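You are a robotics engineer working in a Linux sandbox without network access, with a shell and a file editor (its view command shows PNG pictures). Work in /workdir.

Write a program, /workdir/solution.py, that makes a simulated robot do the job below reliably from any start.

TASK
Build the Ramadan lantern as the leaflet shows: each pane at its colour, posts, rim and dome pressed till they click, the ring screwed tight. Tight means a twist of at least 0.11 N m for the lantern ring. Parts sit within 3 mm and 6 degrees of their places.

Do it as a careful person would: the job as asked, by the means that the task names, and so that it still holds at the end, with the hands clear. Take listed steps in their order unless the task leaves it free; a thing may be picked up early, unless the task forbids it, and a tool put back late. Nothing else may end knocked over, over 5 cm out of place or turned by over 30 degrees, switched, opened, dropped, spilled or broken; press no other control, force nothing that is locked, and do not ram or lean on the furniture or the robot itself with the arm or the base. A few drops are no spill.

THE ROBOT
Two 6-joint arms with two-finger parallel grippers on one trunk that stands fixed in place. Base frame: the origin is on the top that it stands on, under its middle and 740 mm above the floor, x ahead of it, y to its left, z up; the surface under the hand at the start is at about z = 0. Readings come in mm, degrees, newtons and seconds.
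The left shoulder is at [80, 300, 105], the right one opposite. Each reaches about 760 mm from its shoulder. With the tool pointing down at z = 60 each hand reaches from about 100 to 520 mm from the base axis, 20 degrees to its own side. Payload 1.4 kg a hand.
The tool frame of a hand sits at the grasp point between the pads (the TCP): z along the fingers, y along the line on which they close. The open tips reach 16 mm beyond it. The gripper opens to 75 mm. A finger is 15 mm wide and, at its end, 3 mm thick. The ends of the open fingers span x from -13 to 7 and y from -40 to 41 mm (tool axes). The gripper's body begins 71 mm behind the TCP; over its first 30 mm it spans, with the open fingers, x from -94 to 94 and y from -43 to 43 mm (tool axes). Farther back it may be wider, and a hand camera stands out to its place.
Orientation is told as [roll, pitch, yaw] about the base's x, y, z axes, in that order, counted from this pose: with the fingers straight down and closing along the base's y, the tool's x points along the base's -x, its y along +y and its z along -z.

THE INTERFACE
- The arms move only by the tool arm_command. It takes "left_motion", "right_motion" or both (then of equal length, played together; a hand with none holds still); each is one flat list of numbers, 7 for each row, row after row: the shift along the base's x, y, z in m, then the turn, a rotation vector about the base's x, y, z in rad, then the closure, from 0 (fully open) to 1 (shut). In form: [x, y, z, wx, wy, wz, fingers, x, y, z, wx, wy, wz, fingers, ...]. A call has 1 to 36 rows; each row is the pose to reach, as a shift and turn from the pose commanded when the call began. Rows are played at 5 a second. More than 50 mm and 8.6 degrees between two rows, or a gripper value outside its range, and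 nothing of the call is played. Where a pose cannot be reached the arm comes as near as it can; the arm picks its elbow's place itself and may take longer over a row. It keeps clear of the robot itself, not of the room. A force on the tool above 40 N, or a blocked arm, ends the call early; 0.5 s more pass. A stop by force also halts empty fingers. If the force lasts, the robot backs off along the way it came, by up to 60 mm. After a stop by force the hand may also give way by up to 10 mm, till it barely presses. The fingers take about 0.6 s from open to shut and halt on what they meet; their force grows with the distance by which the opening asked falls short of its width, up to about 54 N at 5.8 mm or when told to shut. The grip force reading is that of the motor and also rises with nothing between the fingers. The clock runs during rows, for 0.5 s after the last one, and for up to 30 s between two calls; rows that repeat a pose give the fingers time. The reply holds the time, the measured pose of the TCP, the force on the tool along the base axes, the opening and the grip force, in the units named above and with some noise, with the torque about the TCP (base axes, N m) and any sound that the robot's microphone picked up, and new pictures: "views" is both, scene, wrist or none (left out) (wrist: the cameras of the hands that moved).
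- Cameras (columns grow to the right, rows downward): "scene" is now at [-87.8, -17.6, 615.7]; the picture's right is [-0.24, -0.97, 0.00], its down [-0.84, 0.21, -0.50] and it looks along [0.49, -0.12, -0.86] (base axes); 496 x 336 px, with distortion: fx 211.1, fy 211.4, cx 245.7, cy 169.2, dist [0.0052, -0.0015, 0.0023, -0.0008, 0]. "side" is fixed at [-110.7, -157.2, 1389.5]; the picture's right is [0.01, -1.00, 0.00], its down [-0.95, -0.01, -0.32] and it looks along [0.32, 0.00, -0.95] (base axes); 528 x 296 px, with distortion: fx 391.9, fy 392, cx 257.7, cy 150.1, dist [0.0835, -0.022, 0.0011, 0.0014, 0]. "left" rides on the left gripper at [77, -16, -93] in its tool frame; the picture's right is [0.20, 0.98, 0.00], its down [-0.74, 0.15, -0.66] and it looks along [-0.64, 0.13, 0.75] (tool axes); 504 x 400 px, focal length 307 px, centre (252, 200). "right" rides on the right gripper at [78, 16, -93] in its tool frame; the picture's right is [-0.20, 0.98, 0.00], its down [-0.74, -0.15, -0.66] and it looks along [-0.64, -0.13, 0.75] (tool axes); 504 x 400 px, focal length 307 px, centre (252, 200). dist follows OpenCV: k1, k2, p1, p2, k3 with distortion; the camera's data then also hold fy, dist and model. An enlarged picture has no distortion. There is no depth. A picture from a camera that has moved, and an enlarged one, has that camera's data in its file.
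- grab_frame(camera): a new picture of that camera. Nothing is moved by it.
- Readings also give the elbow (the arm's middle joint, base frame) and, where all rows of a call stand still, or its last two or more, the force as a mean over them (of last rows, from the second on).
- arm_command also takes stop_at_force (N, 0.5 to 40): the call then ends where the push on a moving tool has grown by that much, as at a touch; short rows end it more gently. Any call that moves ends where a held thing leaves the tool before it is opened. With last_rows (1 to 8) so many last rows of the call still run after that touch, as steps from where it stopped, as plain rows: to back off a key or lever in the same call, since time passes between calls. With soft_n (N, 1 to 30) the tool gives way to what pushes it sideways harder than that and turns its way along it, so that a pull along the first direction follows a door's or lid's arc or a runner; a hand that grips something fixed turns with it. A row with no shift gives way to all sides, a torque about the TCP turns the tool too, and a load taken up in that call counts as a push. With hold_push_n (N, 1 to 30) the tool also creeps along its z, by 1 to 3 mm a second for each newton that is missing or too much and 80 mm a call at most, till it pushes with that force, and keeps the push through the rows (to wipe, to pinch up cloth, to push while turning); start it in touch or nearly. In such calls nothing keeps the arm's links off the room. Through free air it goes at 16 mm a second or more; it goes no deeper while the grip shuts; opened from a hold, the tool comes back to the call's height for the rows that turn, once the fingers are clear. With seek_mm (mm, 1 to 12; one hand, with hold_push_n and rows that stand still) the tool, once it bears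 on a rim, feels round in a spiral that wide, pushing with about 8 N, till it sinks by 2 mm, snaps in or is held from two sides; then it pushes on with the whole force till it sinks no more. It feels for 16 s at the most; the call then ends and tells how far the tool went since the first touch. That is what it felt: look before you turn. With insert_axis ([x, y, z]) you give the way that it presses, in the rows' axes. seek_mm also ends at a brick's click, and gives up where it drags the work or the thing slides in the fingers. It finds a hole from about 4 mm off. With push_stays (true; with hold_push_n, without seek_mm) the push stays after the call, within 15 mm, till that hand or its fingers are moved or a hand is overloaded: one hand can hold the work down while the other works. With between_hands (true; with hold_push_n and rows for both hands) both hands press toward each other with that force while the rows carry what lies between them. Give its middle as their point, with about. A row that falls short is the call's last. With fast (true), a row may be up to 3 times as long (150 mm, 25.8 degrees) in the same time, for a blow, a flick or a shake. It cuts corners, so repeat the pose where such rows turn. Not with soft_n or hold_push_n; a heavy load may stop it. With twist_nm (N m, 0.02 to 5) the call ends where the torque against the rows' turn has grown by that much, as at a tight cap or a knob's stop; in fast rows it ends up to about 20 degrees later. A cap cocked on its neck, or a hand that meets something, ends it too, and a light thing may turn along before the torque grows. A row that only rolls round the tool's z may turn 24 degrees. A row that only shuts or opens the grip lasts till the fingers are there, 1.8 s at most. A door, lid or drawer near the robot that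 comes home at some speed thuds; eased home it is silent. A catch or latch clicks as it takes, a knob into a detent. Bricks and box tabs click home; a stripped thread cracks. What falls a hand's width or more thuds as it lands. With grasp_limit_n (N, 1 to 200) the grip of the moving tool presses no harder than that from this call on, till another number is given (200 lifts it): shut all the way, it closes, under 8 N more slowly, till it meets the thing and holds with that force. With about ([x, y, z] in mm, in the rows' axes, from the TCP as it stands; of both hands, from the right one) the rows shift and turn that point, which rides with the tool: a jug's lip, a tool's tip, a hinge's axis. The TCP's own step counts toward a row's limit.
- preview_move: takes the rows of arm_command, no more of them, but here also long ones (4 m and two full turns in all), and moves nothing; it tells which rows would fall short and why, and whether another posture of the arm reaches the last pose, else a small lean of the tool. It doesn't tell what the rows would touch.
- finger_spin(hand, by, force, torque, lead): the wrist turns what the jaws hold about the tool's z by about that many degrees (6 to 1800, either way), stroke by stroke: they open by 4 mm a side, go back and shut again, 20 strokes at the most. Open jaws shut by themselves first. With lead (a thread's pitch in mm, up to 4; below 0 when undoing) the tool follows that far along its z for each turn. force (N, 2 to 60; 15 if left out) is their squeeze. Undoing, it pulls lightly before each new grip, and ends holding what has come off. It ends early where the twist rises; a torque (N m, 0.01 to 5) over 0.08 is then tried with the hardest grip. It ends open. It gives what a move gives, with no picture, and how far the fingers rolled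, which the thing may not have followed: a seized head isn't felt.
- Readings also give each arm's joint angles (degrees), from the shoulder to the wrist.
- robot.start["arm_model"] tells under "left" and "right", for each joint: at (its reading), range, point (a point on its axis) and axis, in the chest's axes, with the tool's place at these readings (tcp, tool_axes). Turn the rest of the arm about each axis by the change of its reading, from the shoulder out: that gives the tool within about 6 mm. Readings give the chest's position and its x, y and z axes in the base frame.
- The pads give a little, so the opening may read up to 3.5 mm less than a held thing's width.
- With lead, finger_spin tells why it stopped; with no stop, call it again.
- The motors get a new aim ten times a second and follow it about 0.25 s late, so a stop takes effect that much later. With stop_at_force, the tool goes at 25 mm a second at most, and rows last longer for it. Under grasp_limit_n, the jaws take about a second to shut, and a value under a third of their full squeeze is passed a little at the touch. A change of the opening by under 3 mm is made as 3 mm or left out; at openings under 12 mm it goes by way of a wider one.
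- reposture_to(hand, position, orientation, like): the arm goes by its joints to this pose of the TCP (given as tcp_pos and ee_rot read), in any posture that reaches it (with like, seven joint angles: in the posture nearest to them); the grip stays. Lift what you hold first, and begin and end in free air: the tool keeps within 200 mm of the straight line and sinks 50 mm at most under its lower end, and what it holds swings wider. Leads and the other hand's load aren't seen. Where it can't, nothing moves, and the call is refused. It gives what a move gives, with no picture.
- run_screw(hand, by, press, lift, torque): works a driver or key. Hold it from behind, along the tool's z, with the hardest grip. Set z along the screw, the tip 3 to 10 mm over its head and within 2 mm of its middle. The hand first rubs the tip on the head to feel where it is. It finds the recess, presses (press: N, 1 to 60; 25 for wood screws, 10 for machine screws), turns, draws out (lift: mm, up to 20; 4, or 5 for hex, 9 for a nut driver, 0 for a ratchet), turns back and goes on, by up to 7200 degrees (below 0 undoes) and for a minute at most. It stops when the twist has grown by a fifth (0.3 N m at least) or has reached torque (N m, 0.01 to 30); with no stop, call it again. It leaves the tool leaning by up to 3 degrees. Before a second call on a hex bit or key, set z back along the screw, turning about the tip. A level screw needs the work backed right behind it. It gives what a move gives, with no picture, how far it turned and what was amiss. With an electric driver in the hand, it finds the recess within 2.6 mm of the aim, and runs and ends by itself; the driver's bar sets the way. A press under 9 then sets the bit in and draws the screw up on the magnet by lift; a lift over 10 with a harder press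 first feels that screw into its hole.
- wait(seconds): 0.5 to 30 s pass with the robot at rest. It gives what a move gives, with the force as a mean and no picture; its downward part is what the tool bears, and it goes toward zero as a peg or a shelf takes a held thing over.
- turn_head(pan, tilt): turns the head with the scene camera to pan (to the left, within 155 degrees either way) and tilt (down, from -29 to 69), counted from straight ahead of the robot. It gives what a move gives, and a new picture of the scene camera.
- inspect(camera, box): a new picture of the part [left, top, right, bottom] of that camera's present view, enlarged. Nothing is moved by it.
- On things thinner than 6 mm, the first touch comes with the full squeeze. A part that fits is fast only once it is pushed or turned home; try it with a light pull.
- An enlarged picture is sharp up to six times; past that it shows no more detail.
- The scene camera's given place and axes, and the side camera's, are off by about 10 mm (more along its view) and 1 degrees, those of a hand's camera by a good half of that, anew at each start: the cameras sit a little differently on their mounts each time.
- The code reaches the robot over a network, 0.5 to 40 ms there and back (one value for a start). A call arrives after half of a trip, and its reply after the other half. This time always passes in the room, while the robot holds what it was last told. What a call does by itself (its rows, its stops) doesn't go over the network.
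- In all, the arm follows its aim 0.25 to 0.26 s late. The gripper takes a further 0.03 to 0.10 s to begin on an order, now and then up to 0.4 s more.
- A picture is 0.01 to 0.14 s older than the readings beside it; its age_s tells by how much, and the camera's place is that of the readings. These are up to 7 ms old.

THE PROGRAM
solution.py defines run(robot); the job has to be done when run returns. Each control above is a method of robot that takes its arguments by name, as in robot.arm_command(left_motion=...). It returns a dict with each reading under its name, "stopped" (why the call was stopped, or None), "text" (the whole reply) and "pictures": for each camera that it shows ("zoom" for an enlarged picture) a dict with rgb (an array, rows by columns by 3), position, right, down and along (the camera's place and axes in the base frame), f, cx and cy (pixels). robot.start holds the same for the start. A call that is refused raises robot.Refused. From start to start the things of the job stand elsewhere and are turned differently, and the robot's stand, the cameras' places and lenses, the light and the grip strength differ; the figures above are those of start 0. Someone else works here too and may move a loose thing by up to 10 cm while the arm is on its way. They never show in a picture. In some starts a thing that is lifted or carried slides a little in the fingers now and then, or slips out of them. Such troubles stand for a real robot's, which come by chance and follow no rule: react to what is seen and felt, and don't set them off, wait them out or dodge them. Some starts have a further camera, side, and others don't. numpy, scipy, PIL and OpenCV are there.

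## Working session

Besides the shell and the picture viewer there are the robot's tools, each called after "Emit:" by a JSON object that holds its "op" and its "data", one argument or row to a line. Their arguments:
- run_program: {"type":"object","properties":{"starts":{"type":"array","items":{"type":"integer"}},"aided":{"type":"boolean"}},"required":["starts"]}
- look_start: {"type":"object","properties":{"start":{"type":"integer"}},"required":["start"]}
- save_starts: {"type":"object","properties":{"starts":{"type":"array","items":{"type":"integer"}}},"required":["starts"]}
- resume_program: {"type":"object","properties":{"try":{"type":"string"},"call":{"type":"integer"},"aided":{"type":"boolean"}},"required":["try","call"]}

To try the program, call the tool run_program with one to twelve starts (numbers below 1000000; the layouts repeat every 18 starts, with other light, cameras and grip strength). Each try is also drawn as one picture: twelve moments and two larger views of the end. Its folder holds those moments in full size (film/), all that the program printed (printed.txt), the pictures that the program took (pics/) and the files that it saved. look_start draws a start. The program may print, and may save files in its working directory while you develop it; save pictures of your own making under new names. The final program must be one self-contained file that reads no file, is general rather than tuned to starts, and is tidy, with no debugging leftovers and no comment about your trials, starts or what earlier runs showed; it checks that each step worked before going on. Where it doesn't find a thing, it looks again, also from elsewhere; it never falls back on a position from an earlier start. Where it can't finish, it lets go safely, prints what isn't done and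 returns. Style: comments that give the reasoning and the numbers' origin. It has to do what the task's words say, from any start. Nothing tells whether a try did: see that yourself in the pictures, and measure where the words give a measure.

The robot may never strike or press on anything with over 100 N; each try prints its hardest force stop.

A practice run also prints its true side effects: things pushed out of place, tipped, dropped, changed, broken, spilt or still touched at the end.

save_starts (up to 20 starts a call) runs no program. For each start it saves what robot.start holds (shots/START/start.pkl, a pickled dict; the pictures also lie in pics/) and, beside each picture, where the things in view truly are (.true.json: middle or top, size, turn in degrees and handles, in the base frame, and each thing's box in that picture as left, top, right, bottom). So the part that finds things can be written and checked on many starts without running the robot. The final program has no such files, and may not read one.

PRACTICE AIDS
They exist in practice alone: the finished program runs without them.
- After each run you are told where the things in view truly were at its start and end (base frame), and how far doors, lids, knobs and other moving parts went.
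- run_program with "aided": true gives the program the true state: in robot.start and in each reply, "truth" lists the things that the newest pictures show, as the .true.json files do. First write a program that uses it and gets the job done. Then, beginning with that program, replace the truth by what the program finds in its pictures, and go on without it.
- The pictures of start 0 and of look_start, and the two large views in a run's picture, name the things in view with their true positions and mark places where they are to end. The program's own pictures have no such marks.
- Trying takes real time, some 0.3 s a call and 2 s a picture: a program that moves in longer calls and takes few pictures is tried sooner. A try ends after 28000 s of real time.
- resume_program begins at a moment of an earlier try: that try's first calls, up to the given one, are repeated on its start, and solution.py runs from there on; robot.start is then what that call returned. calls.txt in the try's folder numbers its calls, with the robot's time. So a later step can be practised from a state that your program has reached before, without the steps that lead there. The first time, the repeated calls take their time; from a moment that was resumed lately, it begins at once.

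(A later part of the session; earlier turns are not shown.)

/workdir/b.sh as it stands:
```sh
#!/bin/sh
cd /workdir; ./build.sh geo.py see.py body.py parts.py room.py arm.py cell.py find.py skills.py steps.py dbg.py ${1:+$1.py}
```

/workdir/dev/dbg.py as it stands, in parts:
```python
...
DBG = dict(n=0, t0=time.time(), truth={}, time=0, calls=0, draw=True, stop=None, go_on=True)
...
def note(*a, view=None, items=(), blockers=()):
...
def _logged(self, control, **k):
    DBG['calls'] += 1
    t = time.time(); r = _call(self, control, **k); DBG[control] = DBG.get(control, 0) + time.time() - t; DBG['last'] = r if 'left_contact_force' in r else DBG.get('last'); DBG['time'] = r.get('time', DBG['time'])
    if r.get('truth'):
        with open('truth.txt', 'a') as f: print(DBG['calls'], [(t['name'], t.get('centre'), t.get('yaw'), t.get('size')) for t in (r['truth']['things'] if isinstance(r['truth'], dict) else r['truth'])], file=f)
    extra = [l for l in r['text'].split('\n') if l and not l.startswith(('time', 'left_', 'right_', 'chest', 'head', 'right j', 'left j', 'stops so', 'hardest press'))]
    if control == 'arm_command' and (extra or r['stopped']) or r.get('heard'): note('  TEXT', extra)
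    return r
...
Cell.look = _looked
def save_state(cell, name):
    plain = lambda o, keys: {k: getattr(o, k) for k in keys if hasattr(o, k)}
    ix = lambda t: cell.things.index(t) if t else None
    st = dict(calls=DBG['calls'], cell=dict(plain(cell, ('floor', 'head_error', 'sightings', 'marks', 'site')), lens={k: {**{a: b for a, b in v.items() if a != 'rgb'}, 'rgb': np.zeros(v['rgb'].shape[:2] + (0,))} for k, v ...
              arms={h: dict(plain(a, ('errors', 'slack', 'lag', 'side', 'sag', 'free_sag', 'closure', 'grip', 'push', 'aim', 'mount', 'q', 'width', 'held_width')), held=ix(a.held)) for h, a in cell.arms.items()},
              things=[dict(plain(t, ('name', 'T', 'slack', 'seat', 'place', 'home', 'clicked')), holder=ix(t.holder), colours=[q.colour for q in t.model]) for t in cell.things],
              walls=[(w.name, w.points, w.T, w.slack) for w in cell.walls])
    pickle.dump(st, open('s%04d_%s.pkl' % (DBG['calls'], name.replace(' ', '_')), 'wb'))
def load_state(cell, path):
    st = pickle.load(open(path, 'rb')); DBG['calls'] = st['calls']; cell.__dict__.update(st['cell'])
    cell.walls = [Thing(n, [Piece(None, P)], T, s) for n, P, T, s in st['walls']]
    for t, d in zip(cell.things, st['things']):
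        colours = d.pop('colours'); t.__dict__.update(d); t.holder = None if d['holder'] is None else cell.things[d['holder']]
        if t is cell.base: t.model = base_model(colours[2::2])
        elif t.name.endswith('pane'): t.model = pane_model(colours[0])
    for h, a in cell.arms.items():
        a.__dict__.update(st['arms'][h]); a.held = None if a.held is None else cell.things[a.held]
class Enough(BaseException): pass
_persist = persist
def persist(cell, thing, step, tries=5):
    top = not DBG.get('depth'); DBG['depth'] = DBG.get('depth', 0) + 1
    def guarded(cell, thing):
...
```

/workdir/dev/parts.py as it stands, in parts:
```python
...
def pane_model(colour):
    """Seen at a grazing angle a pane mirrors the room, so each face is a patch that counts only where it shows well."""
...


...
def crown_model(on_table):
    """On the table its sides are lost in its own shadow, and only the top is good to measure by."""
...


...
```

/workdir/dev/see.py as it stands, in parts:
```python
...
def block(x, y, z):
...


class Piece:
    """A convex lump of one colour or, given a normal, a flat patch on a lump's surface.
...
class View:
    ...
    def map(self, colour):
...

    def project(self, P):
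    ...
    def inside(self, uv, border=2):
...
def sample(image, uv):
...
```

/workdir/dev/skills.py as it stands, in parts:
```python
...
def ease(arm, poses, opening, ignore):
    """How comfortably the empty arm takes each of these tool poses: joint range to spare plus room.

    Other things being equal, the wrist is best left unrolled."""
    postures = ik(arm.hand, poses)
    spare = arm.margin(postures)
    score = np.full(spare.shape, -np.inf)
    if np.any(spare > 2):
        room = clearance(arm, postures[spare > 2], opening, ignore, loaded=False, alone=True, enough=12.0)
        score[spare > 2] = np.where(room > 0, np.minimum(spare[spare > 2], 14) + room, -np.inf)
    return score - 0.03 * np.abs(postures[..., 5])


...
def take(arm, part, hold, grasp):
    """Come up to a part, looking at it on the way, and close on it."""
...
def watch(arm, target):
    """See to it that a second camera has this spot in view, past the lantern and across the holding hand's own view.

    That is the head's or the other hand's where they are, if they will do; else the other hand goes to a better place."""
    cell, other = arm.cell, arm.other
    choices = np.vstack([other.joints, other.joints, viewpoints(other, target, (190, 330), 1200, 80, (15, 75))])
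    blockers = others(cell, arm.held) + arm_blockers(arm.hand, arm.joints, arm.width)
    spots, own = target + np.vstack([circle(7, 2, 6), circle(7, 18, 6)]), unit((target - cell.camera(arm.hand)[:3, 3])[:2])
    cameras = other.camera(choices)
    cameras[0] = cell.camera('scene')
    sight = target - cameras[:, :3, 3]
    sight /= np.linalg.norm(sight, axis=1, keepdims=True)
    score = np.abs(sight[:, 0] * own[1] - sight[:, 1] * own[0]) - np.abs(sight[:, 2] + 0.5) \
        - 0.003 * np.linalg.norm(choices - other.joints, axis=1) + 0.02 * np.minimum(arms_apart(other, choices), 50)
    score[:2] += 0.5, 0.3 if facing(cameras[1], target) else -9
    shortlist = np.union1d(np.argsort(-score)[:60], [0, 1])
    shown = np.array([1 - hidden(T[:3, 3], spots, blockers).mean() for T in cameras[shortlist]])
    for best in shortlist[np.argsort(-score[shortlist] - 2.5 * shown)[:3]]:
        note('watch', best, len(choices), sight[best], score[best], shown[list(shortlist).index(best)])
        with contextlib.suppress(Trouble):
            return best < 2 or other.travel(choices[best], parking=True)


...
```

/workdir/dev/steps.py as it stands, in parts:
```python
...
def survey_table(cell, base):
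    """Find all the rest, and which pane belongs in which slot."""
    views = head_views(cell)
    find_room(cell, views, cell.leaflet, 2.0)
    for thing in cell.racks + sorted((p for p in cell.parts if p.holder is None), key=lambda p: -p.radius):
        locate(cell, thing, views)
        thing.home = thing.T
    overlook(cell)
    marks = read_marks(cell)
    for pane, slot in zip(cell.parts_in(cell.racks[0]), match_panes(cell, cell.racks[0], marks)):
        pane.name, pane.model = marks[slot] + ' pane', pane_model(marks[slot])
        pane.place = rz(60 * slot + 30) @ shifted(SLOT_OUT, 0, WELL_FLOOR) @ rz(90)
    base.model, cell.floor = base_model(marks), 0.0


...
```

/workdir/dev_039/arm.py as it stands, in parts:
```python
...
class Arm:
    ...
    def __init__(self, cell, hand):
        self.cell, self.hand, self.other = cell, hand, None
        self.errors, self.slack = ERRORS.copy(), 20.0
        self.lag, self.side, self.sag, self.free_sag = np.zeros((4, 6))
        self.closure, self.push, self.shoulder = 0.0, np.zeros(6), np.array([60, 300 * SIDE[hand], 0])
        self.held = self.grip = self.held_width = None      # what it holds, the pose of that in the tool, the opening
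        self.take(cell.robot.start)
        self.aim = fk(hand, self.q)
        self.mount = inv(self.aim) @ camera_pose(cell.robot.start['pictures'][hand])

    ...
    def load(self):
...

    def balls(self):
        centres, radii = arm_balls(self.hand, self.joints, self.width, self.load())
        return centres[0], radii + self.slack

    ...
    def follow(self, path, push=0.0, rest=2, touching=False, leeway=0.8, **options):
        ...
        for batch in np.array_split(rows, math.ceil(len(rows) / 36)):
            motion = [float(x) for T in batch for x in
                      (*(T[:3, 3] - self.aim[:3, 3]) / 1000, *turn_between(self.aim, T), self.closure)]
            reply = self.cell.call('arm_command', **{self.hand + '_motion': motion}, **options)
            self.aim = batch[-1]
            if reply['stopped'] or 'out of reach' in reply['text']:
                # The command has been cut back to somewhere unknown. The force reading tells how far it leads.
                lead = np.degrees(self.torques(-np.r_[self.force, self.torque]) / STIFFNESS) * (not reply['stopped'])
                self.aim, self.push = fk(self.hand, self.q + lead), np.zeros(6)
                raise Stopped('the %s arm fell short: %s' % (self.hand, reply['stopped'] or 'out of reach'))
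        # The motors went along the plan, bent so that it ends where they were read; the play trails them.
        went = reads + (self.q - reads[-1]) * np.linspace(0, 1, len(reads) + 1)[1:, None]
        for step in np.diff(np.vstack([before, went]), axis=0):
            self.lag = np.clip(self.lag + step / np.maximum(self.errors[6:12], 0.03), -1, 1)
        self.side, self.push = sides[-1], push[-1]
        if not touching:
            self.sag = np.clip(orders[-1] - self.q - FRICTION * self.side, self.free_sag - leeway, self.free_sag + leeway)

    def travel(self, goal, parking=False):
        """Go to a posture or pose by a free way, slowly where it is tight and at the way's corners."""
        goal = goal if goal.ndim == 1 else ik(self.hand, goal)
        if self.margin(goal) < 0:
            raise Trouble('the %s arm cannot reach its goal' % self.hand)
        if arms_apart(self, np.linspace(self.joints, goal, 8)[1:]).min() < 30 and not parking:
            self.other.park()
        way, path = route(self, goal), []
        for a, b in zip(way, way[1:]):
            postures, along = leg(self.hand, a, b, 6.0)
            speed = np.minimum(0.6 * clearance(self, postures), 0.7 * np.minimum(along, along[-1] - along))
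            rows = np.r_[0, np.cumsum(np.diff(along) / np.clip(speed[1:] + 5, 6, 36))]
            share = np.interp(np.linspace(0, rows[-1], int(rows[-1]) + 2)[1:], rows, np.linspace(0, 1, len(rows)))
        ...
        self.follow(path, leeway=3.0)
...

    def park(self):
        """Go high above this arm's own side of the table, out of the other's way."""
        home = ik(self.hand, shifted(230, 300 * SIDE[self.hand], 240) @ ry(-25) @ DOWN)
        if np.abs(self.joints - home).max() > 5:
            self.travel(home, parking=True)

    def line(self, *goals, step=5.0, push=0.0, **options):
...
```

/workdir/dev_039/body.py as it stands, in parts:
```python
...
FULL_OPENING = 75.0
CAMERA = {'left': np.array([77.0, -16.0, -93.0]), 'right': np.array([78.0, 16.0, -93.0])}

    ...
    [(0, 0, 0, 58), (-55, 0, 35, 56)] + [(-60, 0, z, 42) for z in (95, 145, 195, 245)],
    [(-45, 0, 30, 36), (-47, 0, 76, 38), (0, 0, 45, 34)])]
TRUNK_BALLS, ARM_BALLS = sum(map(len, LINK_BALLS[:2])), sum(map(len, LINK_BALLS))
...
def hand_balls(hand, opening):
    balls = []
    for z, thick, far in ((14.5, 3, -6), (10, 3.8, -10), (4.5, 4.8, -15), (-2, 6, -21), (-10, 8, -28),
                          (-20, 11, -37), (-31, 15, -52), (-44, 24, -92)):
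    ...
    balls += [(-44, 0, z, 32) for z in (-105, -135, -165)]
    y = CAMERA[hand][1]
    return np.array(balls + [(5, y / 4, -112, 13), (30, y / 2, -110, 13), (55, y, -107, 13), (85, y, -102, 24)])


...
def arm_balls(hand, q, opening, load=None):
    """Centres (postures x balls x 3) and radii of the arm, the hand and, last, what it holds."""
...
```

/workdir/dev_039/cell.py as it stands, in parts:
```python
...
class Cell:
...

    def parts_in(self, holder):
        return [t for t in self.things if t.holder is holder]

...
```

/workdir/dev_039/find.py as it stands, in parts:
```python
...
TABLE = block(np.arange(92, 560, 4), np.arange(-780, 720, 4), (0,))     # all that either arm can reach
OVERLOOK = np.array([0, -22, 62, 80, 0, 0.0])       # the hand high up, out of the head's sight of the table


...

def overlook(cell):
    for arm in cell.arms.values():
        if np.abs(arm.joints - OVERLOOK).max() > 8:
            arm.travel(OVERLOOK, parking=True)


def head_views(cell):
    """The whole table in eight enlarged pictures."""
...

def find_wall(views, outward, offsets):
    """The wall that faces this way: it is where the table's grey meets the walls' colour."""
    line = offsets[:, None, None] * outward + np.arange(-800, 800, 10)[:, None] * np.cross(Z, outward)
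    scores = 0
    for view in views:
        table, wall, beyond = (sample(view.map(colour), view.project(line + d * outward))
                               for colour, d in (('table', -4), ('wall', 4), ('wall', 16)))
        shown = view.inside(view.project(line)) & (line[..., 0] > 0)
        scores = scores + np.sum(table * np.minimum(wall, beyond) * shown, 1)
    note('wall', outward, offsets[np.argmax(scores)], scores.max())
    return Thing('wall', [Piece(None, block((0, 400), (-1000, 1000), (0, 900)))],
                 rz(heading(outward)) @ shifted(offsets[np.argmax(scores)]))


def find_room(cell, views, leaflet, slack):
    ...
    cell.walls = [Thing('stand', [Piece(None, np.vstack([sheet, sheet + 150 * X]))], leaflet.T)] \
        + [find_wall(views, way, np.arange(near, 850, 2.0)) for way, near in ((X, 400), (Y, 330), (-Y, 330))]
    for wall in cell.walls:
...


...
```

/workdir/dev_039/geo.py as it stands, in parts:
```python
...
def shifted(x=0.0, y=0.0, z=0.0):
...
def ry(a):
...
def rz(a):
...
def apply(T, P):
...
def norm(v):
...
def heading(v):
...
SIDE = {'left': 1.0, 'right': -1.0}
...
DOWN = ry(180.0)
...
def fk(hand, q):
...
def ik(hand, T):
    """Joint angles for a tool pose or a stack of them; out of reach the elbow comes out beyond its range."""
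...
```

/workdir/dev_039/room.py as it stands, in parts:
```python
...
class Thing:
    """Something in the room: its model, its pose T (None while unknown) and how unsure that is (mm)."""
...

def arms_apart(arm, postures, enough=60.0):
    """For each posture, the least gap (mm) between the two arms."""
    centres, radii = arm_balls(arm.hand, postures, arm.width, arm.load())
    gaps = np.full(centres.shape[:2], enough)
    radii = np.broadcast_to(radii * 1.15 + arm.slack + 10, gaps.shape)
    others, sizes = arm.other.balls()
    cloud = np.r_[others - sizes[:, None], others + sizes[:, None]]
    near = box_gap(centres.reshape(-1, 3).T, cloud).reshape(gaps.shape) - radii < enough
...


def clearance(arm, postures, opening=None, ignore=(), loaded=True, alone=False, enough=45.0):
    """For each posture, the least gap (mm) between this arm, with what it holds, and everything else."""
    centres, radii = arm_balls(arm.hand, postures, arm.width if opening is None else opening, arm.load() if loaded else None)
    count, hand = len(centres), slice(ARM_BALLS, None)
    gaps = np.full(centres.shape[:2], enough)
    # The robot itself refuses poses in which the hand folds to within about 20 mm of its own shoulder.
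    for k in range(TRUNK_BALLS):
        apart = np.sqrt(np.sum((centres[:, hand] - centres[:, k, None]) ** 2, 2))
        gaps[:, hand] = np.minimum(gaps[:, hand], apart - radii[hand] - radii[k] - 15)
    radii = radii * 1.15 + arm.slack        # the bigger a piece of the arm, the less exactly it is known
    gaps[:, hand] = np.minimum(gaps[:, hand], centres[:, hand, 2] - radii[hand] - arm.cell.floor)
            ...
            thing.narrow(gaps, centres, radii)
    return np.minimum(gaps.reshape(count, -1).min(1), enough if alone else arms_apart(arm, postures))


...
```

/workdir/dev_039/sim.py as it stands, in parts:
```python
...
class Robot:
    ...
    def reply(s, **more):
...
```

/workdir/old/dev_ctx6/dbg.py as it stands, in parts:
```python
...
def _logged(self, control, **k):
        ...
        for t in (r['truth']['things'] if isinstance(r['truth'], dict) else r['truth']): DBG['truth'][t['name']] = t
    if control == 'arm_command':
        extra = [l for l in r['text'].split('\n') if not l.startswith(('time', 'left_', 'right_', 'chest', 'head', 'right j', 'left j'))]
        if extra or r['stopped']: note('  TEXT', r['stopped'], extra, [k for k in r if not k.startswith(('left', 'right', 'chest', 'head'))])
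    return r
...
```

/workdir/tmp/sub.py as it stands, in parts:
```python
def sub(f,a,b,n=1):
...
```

```bash
cd /workdir && python3 - <<'EOF'
import sys; sys.path.insert(0,'tmp')
from sub import sub
# walls
sub('find.py','''    line = offsets[:, None, None] * outward + np.arange(-800, 800, 10)[:, None] * np.cross(Z, outward)
    scores = 0
    for view in views:
        table, wall, beyond = (sample(view.map(colour), view.project(line + d * outward))
                               for colour, d in (('table', -4), ('wall', 4), ('wall', 16)))
        shown = view.inside(view.project(line)) & (line[..., 0] > 0)
        scores = scores + np.sum(table * np.minimum(wall, beyond) * shown, 1)
    note('wall', outward, offsets[np.argmax(scores)], scores.max())
    return Thing('wall', [Piece(None, block((0, 400), (-1000, 1000), (0, 900)))],
                 rz(heading(outward)) @ shifted(offsets[np.argmax(scores)]))
''','''    yaws = facing_yaw + np.arange(-5, 5.1, 1.0)     # the robot does not stand quite square to the table
    scores = np.zeros((len(yaws), len(offsets)))
    for (k, yaw), view in itertools.product(enumerate(yaws), views):
        line = apply(rz(yaw), block(offsets, (0,), (0,))[:, None] + np.arange(-800, 800, 12)[:, None] * Y)
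        table, wall, beyond = (sample(view.map(colour), view.project(line + apply(rz(yaw), d * X)))
                               for colour, d in (('table', -4), ('wall', 4), ('wall', 16)))
        scores[k] += np.sum(table * np.minimum(wall, beyond) * view.inside(view.project(line)) * (line[..., 0] > 0), 1)
    k, j = np.unravel_index(np.argmax(scores), scores.shape)
    note('wall', yaws[k], offsets[j], scores.max())
    # The shade at the wall's foot makes it seem about 4 mm farther off than it is.
    return Thing('wall', [Piece(None, block((0, 400), (-1000, 1000), (0, 900)))], rz(yaws[k]) @ shifted(offsets[j] - 4))
''')
sub('find.py','def find_wall(views, outward, offsets):\n    """The wall that faces this way:','def find_wall(views, facing_yaw, offsets):\n    """The wall that lies in about this direction:')
sub('find.py',"for way, near in ((X, 400), (Y, 330), (-Y, 330))]","for way, near in ((0, 400), (90, 330), (-90, 330))]")
sub('find.py','''OVERLOOK = np.array([0, -22, 62, 80, 0, 0.0])       # the hand high up, out of the head's sight of the table
''','')
sub('find.py','''def overlook(cell):
    for arm in cell.arms.values():
        if np.abs(arm.joints - OVERLOOK).max() > 8:
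            arm.travel(OVERLOOK, parking=True)


''','')
sub('find.py','    overlook(cell)\n','    cell.park()\n')
sub('cell.py','    overlook(cell)\n','    cell.park()\n')
sub('steps.py','    overlook(cell)\n','    cell.park()\n')
sub('cell.py','''    def parts_in(self, holder):''','''    def park(self):
        for arm in self.arms.values():
            arm.park()

    def parts_in(self, holder):''')
sub('body.py','[(-45, 0, 30, 36), (-47, 0, 76, 38), (0, 0, 45, 34)]','[(-54, 0, 30, 37), (-58, 0, 76, 39), (-10, 0, 50, 38)]')
sub('body.py','''    y = CAMERA[hand][1]
    return np.array(balls + [(5, y / 4, -112, 13), (30, y / 2, -110, 13), (55, y, -107, 13), (85, y, -102, 24)])
''','''    y = CAMERA[hand][1]
    return np.array([(85, y, -102, 24), (55, y, -107, 13), (30, y / 2, -110, 13), (5, y / 4, -112, 13)] + balls)
''')
sub('body.py','''    balls = []
    for z, thick''','''    """The hand as balls, the camera first."""
    balls = []
    for z, thick''')
sub('body.py','''CAMERA = {''','''PARKED = np.array([0, -22, 62, 80, 0, 0.0])     # the hand high up, out of the other's way and of the head's sight of the table
CAMERA = {''')
sub('room.py','''def arms_apart(arm, postures, enough=60.0):
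    """For each posture, the least gap (mm) between the two arms."""
    centres, radii = arm_balls(arm.hand, postures, arm.width, arm.load())
    gaps = np.full(centres.shape[:2], enough)
    radii = np.broadcast_to(radii * 1.15 + arm.slack + 10, gaps.shape)
    others, sizes = arm.other.balls()
''','''def arms_apart(arm, postures, enough=60.0, parked=False):
    """For each posture, the least gap (mm) to the other arm, as that stands or once it is parked.

    The robot itself keeps its arms up to 25 mm farther apart than these balls would."""
    centres, radii = arm_balls(arm.hand, postures, arm.width, arm.load())
    gaps = np.full(centres.shape[:2], enough)
    radii = np.broadcast_to(radii * 1.15 + arm.slack + 25, gaps.shape)
    others, sizes = arm.other.balls(PARKED if parked else arm.other.joints)
''')
sub('room.py','''    """For each posture, the least gap (mm) between this arm, with what it holds, and everything else."""''','''    """For each posture, the least gap (mm) between this arm, with what it holds, and everything else.

    alone means that the other arm will have been parked by then."""''')
sub('room.py','''    # The robot itself refuses poses in which the hand folds to within about 20 mm of its own shoulder.
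    for k in range(TRUNK_BALLS):
        apart = np.sqrt(np.sum((centres[:, hand] - centres[:, k, None]) ** 2, 2))
        gaps[:, hand] = np.minimum(gaps[:, hand], apart - radii[hand] - radii[k] - 15)
''','''    # The robot itself refuses poses in which the hand folds too near its own shoulder. It lets the camera come nearer.
    keep_off = radii[hand] + np.r_[-12, np.full(len(radii) - ARM_BALLS - 1, 15)]
    for k in range(TRUNK_BALLS):
        apart = np.sqrt(np.sum((centres[:, hand] - centres[:, k, None]) ** 2, 2))
        gaps[:, hand] = np.minimum(gaps[:, hand], apart - keep_off - radii[k])
''')
sub('room.py',"enough if alone else arms_apart(arm, postures))","arms_apart(arm, postures, enough, alone))")
sub('arm.py','''    def balls(self):
        centres, radii = arm_balls(self.hand, self.joints, self.width, self.load())''','''    def balls(self, joints):
        centres, radii = arm_balls(self.hand, joints, self.width, self.load())''')
sub('arm.py','''        """Go high above this arm's own side of the table, out of the other's way."""
        home = ik(self.hand, shifted(230, 300 * SIDE[self.hand], 240) @ ry(-25) @ DOWN)
        if np.abs(self.joints - home).max() > 5:
            self.travel(home, parking=True)
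''','''        if np.abs(self.joints - PARKED).max() > 6:
            self.travel(PARKED, parking=True)
''')
sub('arm.py',".min() < 30 and not parking",".min() < 25 and not parking")
sub('arm.py','''                self.aim, self.push = fk(self.hand, self.q + lead), np.zeros(6)
''','''                self.aim, self.push = fk(self.hand, self.q + lead), np.zeros(6)
                if not reply['stopped'] or 'blocked' in reply['stopped'] and not touching:
                    self.balked = np.vstack([self.balked, self.joints])
''')
sub('arm.py','''        self.take(cell.robot.start)
''','''        self.balked = np.zeros((0, 6))      # postures beyond which it would not go
        self.take(cell.robot.start)
''')
sub('skills.py','''    Other things being equal, the wrist is best left unrolled."""''','''    Other things being equal, the wrist is best left unrolled, and the arm away from where it has balked."""''')
sub('skills.py','''    return score - 0.03 * np.abs(postures[..., 5])
''','''    balks = np.sum(np.linalg.norm(postures[..., None, :] - arm.balked, axis=-1) < 15, -1)
    return score - 0.03 * np.abs(postures[..., 5]) - 10 * balks
''')
sub('skills.py',"0.02 * np.minimum(arms_apart(other, choices), 50)","0.02 * arms_apart(other, choices, 40.0)")
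sub('dbg.py',"'width', 'held_width')","'width', 'held_width', 'balked')")
sub('dbg.py',"class Enough(BaseException): pass","""class Enough(BaseException): pass
_measure = measure
def measure(arm, part, search=0.0):
    save_state(arm.cell, '%s_%d_%d' % (arm.hand, arm.cell.things.index(part), search), 'm'); return _measure(arm, part, search)""")
sub('dbg.py',"def save_state(cell, name):","def save_state(cell, name, kind='s'):")
sub('dbg.py',"open('s%04d_%s.pkl' % (DBG['calls'],","open(kind + '%04d_%s.pkl' % (DBG['calls'],")
sub('dbg.py',"plain(cell, ('floor', 'head_error', 'sightings', 'marks', 'site'))","plain(cell, ('floor', 'head_error', 'marks', 'site', 'clicks') + ('sightings',) * (kind == 's'))")
sub('dbg.py',"        elif t.name.endswith('pane'): t.model = pane_model(colours[0])","        elif t.name.endswith('pane'): t.model = pane_model(colours[0])\n        elif t.name == 'crown': t.model = crown_model(t.holder is None and not any(a['held'] == cell.things.index(t) for a in st['arms'].values()))")
sub('dbg.py',"    extra = [l for l","    if control == 'arm_command':\n        with open('joints.txt', 'a') as f: print(DBG['calls'], *np.r_[self.left.joints, self.right.joints, self.left.width, self.right.width].round(1), file=f)\n    extra = [l for l")
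EOF
grep -n "OVERLOOK\|overlook\|balls()" dev/*.py | grep -v "dev/t[0-9c]\|dev/x"; sed -n 1,222p dev/sim.py | grep -n "snap\|heard\|53\b\|def " | cut -c1-170
```

```text
9:def polys(q):
18:def render(T, f, c, size, items, rng):
57:    def __init__(s, layout, seed, opt):
69:        s.snapped, s.screw, s.hit, s.moved, s.grabs, s.slip = set(), None, {}, False, 0, None
70:    def say(s, *a):
74:    def seats(s, p):
79:    def support(s, p):
88:                        p.at = seat; floor = max(s.screw[0], 0) if p.name == 'ring' and s.screw else 6.5 if p.name == 'ring' else 1.0 * (p.clicks and p not in s.snappe
93:    def step(s, arm, T, reply):
112:            if p.at is not None and p.clicks and p not in s.snapped and arm.F > dict(post=7, rim=15, dome=24)[p.name]: s.snapped.add(p); reply['heard'] = 'snap'
118:    def close(s, arm, want, reply):
147:    def fall(s, p):
157:    def reply(s, **more):
163:    def arm_command(s, left_motion=None, right_motion=None, twist_nm=None, **k):
197:    def picture(s, name, box):
203:    def inspect(s, camera, box): return dict(text='', stopped=None, pictures={'zoom': s.picture(camera, box)})
204:    def turn_head(s, pan, tilt):
215:        def in_order(cell):
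222:    w = robot.w; print('RESULT', layout, seed, 'in base:', len(w.parts_in(w.base)), 'snapped', len(robot.snapped), 'twist', robot.screw and round(-robot.screw[0] * 36
```

```bash
cd /workdir && python3 - <<'EOF'
import glob,re,numpy as np
np.set_printoptions(precision=1,suppress=True,linewidth=160)
R={}
for f in sorted(glob.glob('runs/039_start*/log.txt')):
    part=None
    for l in open(f):
        w=l.split()
        if w[1:2]==['=====']: part=w[3]
        m=re.match(r'c(\d+) press (\d+) (\w+) \[(.*?)\] \[(.*?)\]',l)
        if m: R.setdefault((part,int(m[2]),m[3]),[]).append(np.r_[np.array(m[4].split(),float),np.array(m[5].split(),float)[2]])
for k,v in sorted(R.items()):
    v=np.array(v); print(k,len(v),'z',np.percentile(v[:,2],[0,10,50,90,100]),'xy',np.percentile(np.hypot(v[:,0],v[:,1]),[50,90,100]),'tilt',np.percentile(np.hypot(v[:,3],v[:,4]),[50,100]),'F',np.median(v[:,6]))
EOF
```

```text
('dome', 12, 'False') 3 z [-0.1  0.2  1.5  3.2  3.6] xy [1.2 3.3 3.9] tilt [0.9 1. ] F 11.9
('dome', 20, 'False') 2 z [-1.5 -1.4 -0.8 -0.2 -0. ] xy [4.  6.6 7.2] tilt [1.4 1.4] F 18.95
('dome', 20, 'True') 1 z [2.2 2.2 2.2 2.2 2.2] xy [0.7 0.7 0.7] tilt [0.9 0.9] F 19.2
('dome', 27, 'False') 2 z [-6.  -5.7 -4.6 -3.5 -3.2] xy [6.  9.1 9.9] tilt [1.8 2. ] F 23.65
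('dome', 34, 'True') 2 z [-7.2 -6.7 -4.8 -2.9 -2.4] xy [ 7.5  9.8 10.4] tilt [2.2 2.3] F 32.2
('post', 12, 'False') 48 z [-54.  -42.7  -5.8   1.9   4. ] xy [ 7.7 51.6 66.8] tilt [ 1.3 14.4] F 10.05
('post', 12, 'True') 42 z [-5.  -2.7 -0.3  2.   3.6] xy [2.4 5.5 7.8] tilt [0.6 1.9] F 12.7
('post', 24, 'False') 43 z [-101.   -74.7  -39.5   -1.9   -0.9] xy [ 39.2  88.8 147.4] tilt [ 9.4 29.9] F 18.0
('post', 24, 'True') 3 z [-4.  -4.  -3.9 -3.1 -2.9] xy [ 3.1  8.6 10. ] tilt [0.5 0.9] F 21.6
('rim', 10, 'False') 48 z [-1.8  0.7  1.9  3.2  4.3] xy [2.1 3.  4.7] tilt [0.6 2.2] F 11.5
('rim', 17, 'False') 45 z [-4.9 -2.2 -0.4  2.5  3.6] xy [3.3 4.7 7.2] tilt [0.9 3. ] F 17.8
('rim', 17, 'True') 3 z [0.7 0.9 1.6 2.5 2.7] xy [3.3 3.6 3.6] tilt [1.  1.8] F 17.2
('rim', 24, 'False') 45 z [-5.9 -5.1 -3.3 -0.7  1.4] xy [5.1 7.2 9.8] tilt [1.  3.6] F 22.9
('rim', 31, 'False') 43 z [-8.9 -7.  -3.4 -0.9  2. ] xy [ 5.7  8.9 12.4] tilt [1.3 3.6] F 29.7
```

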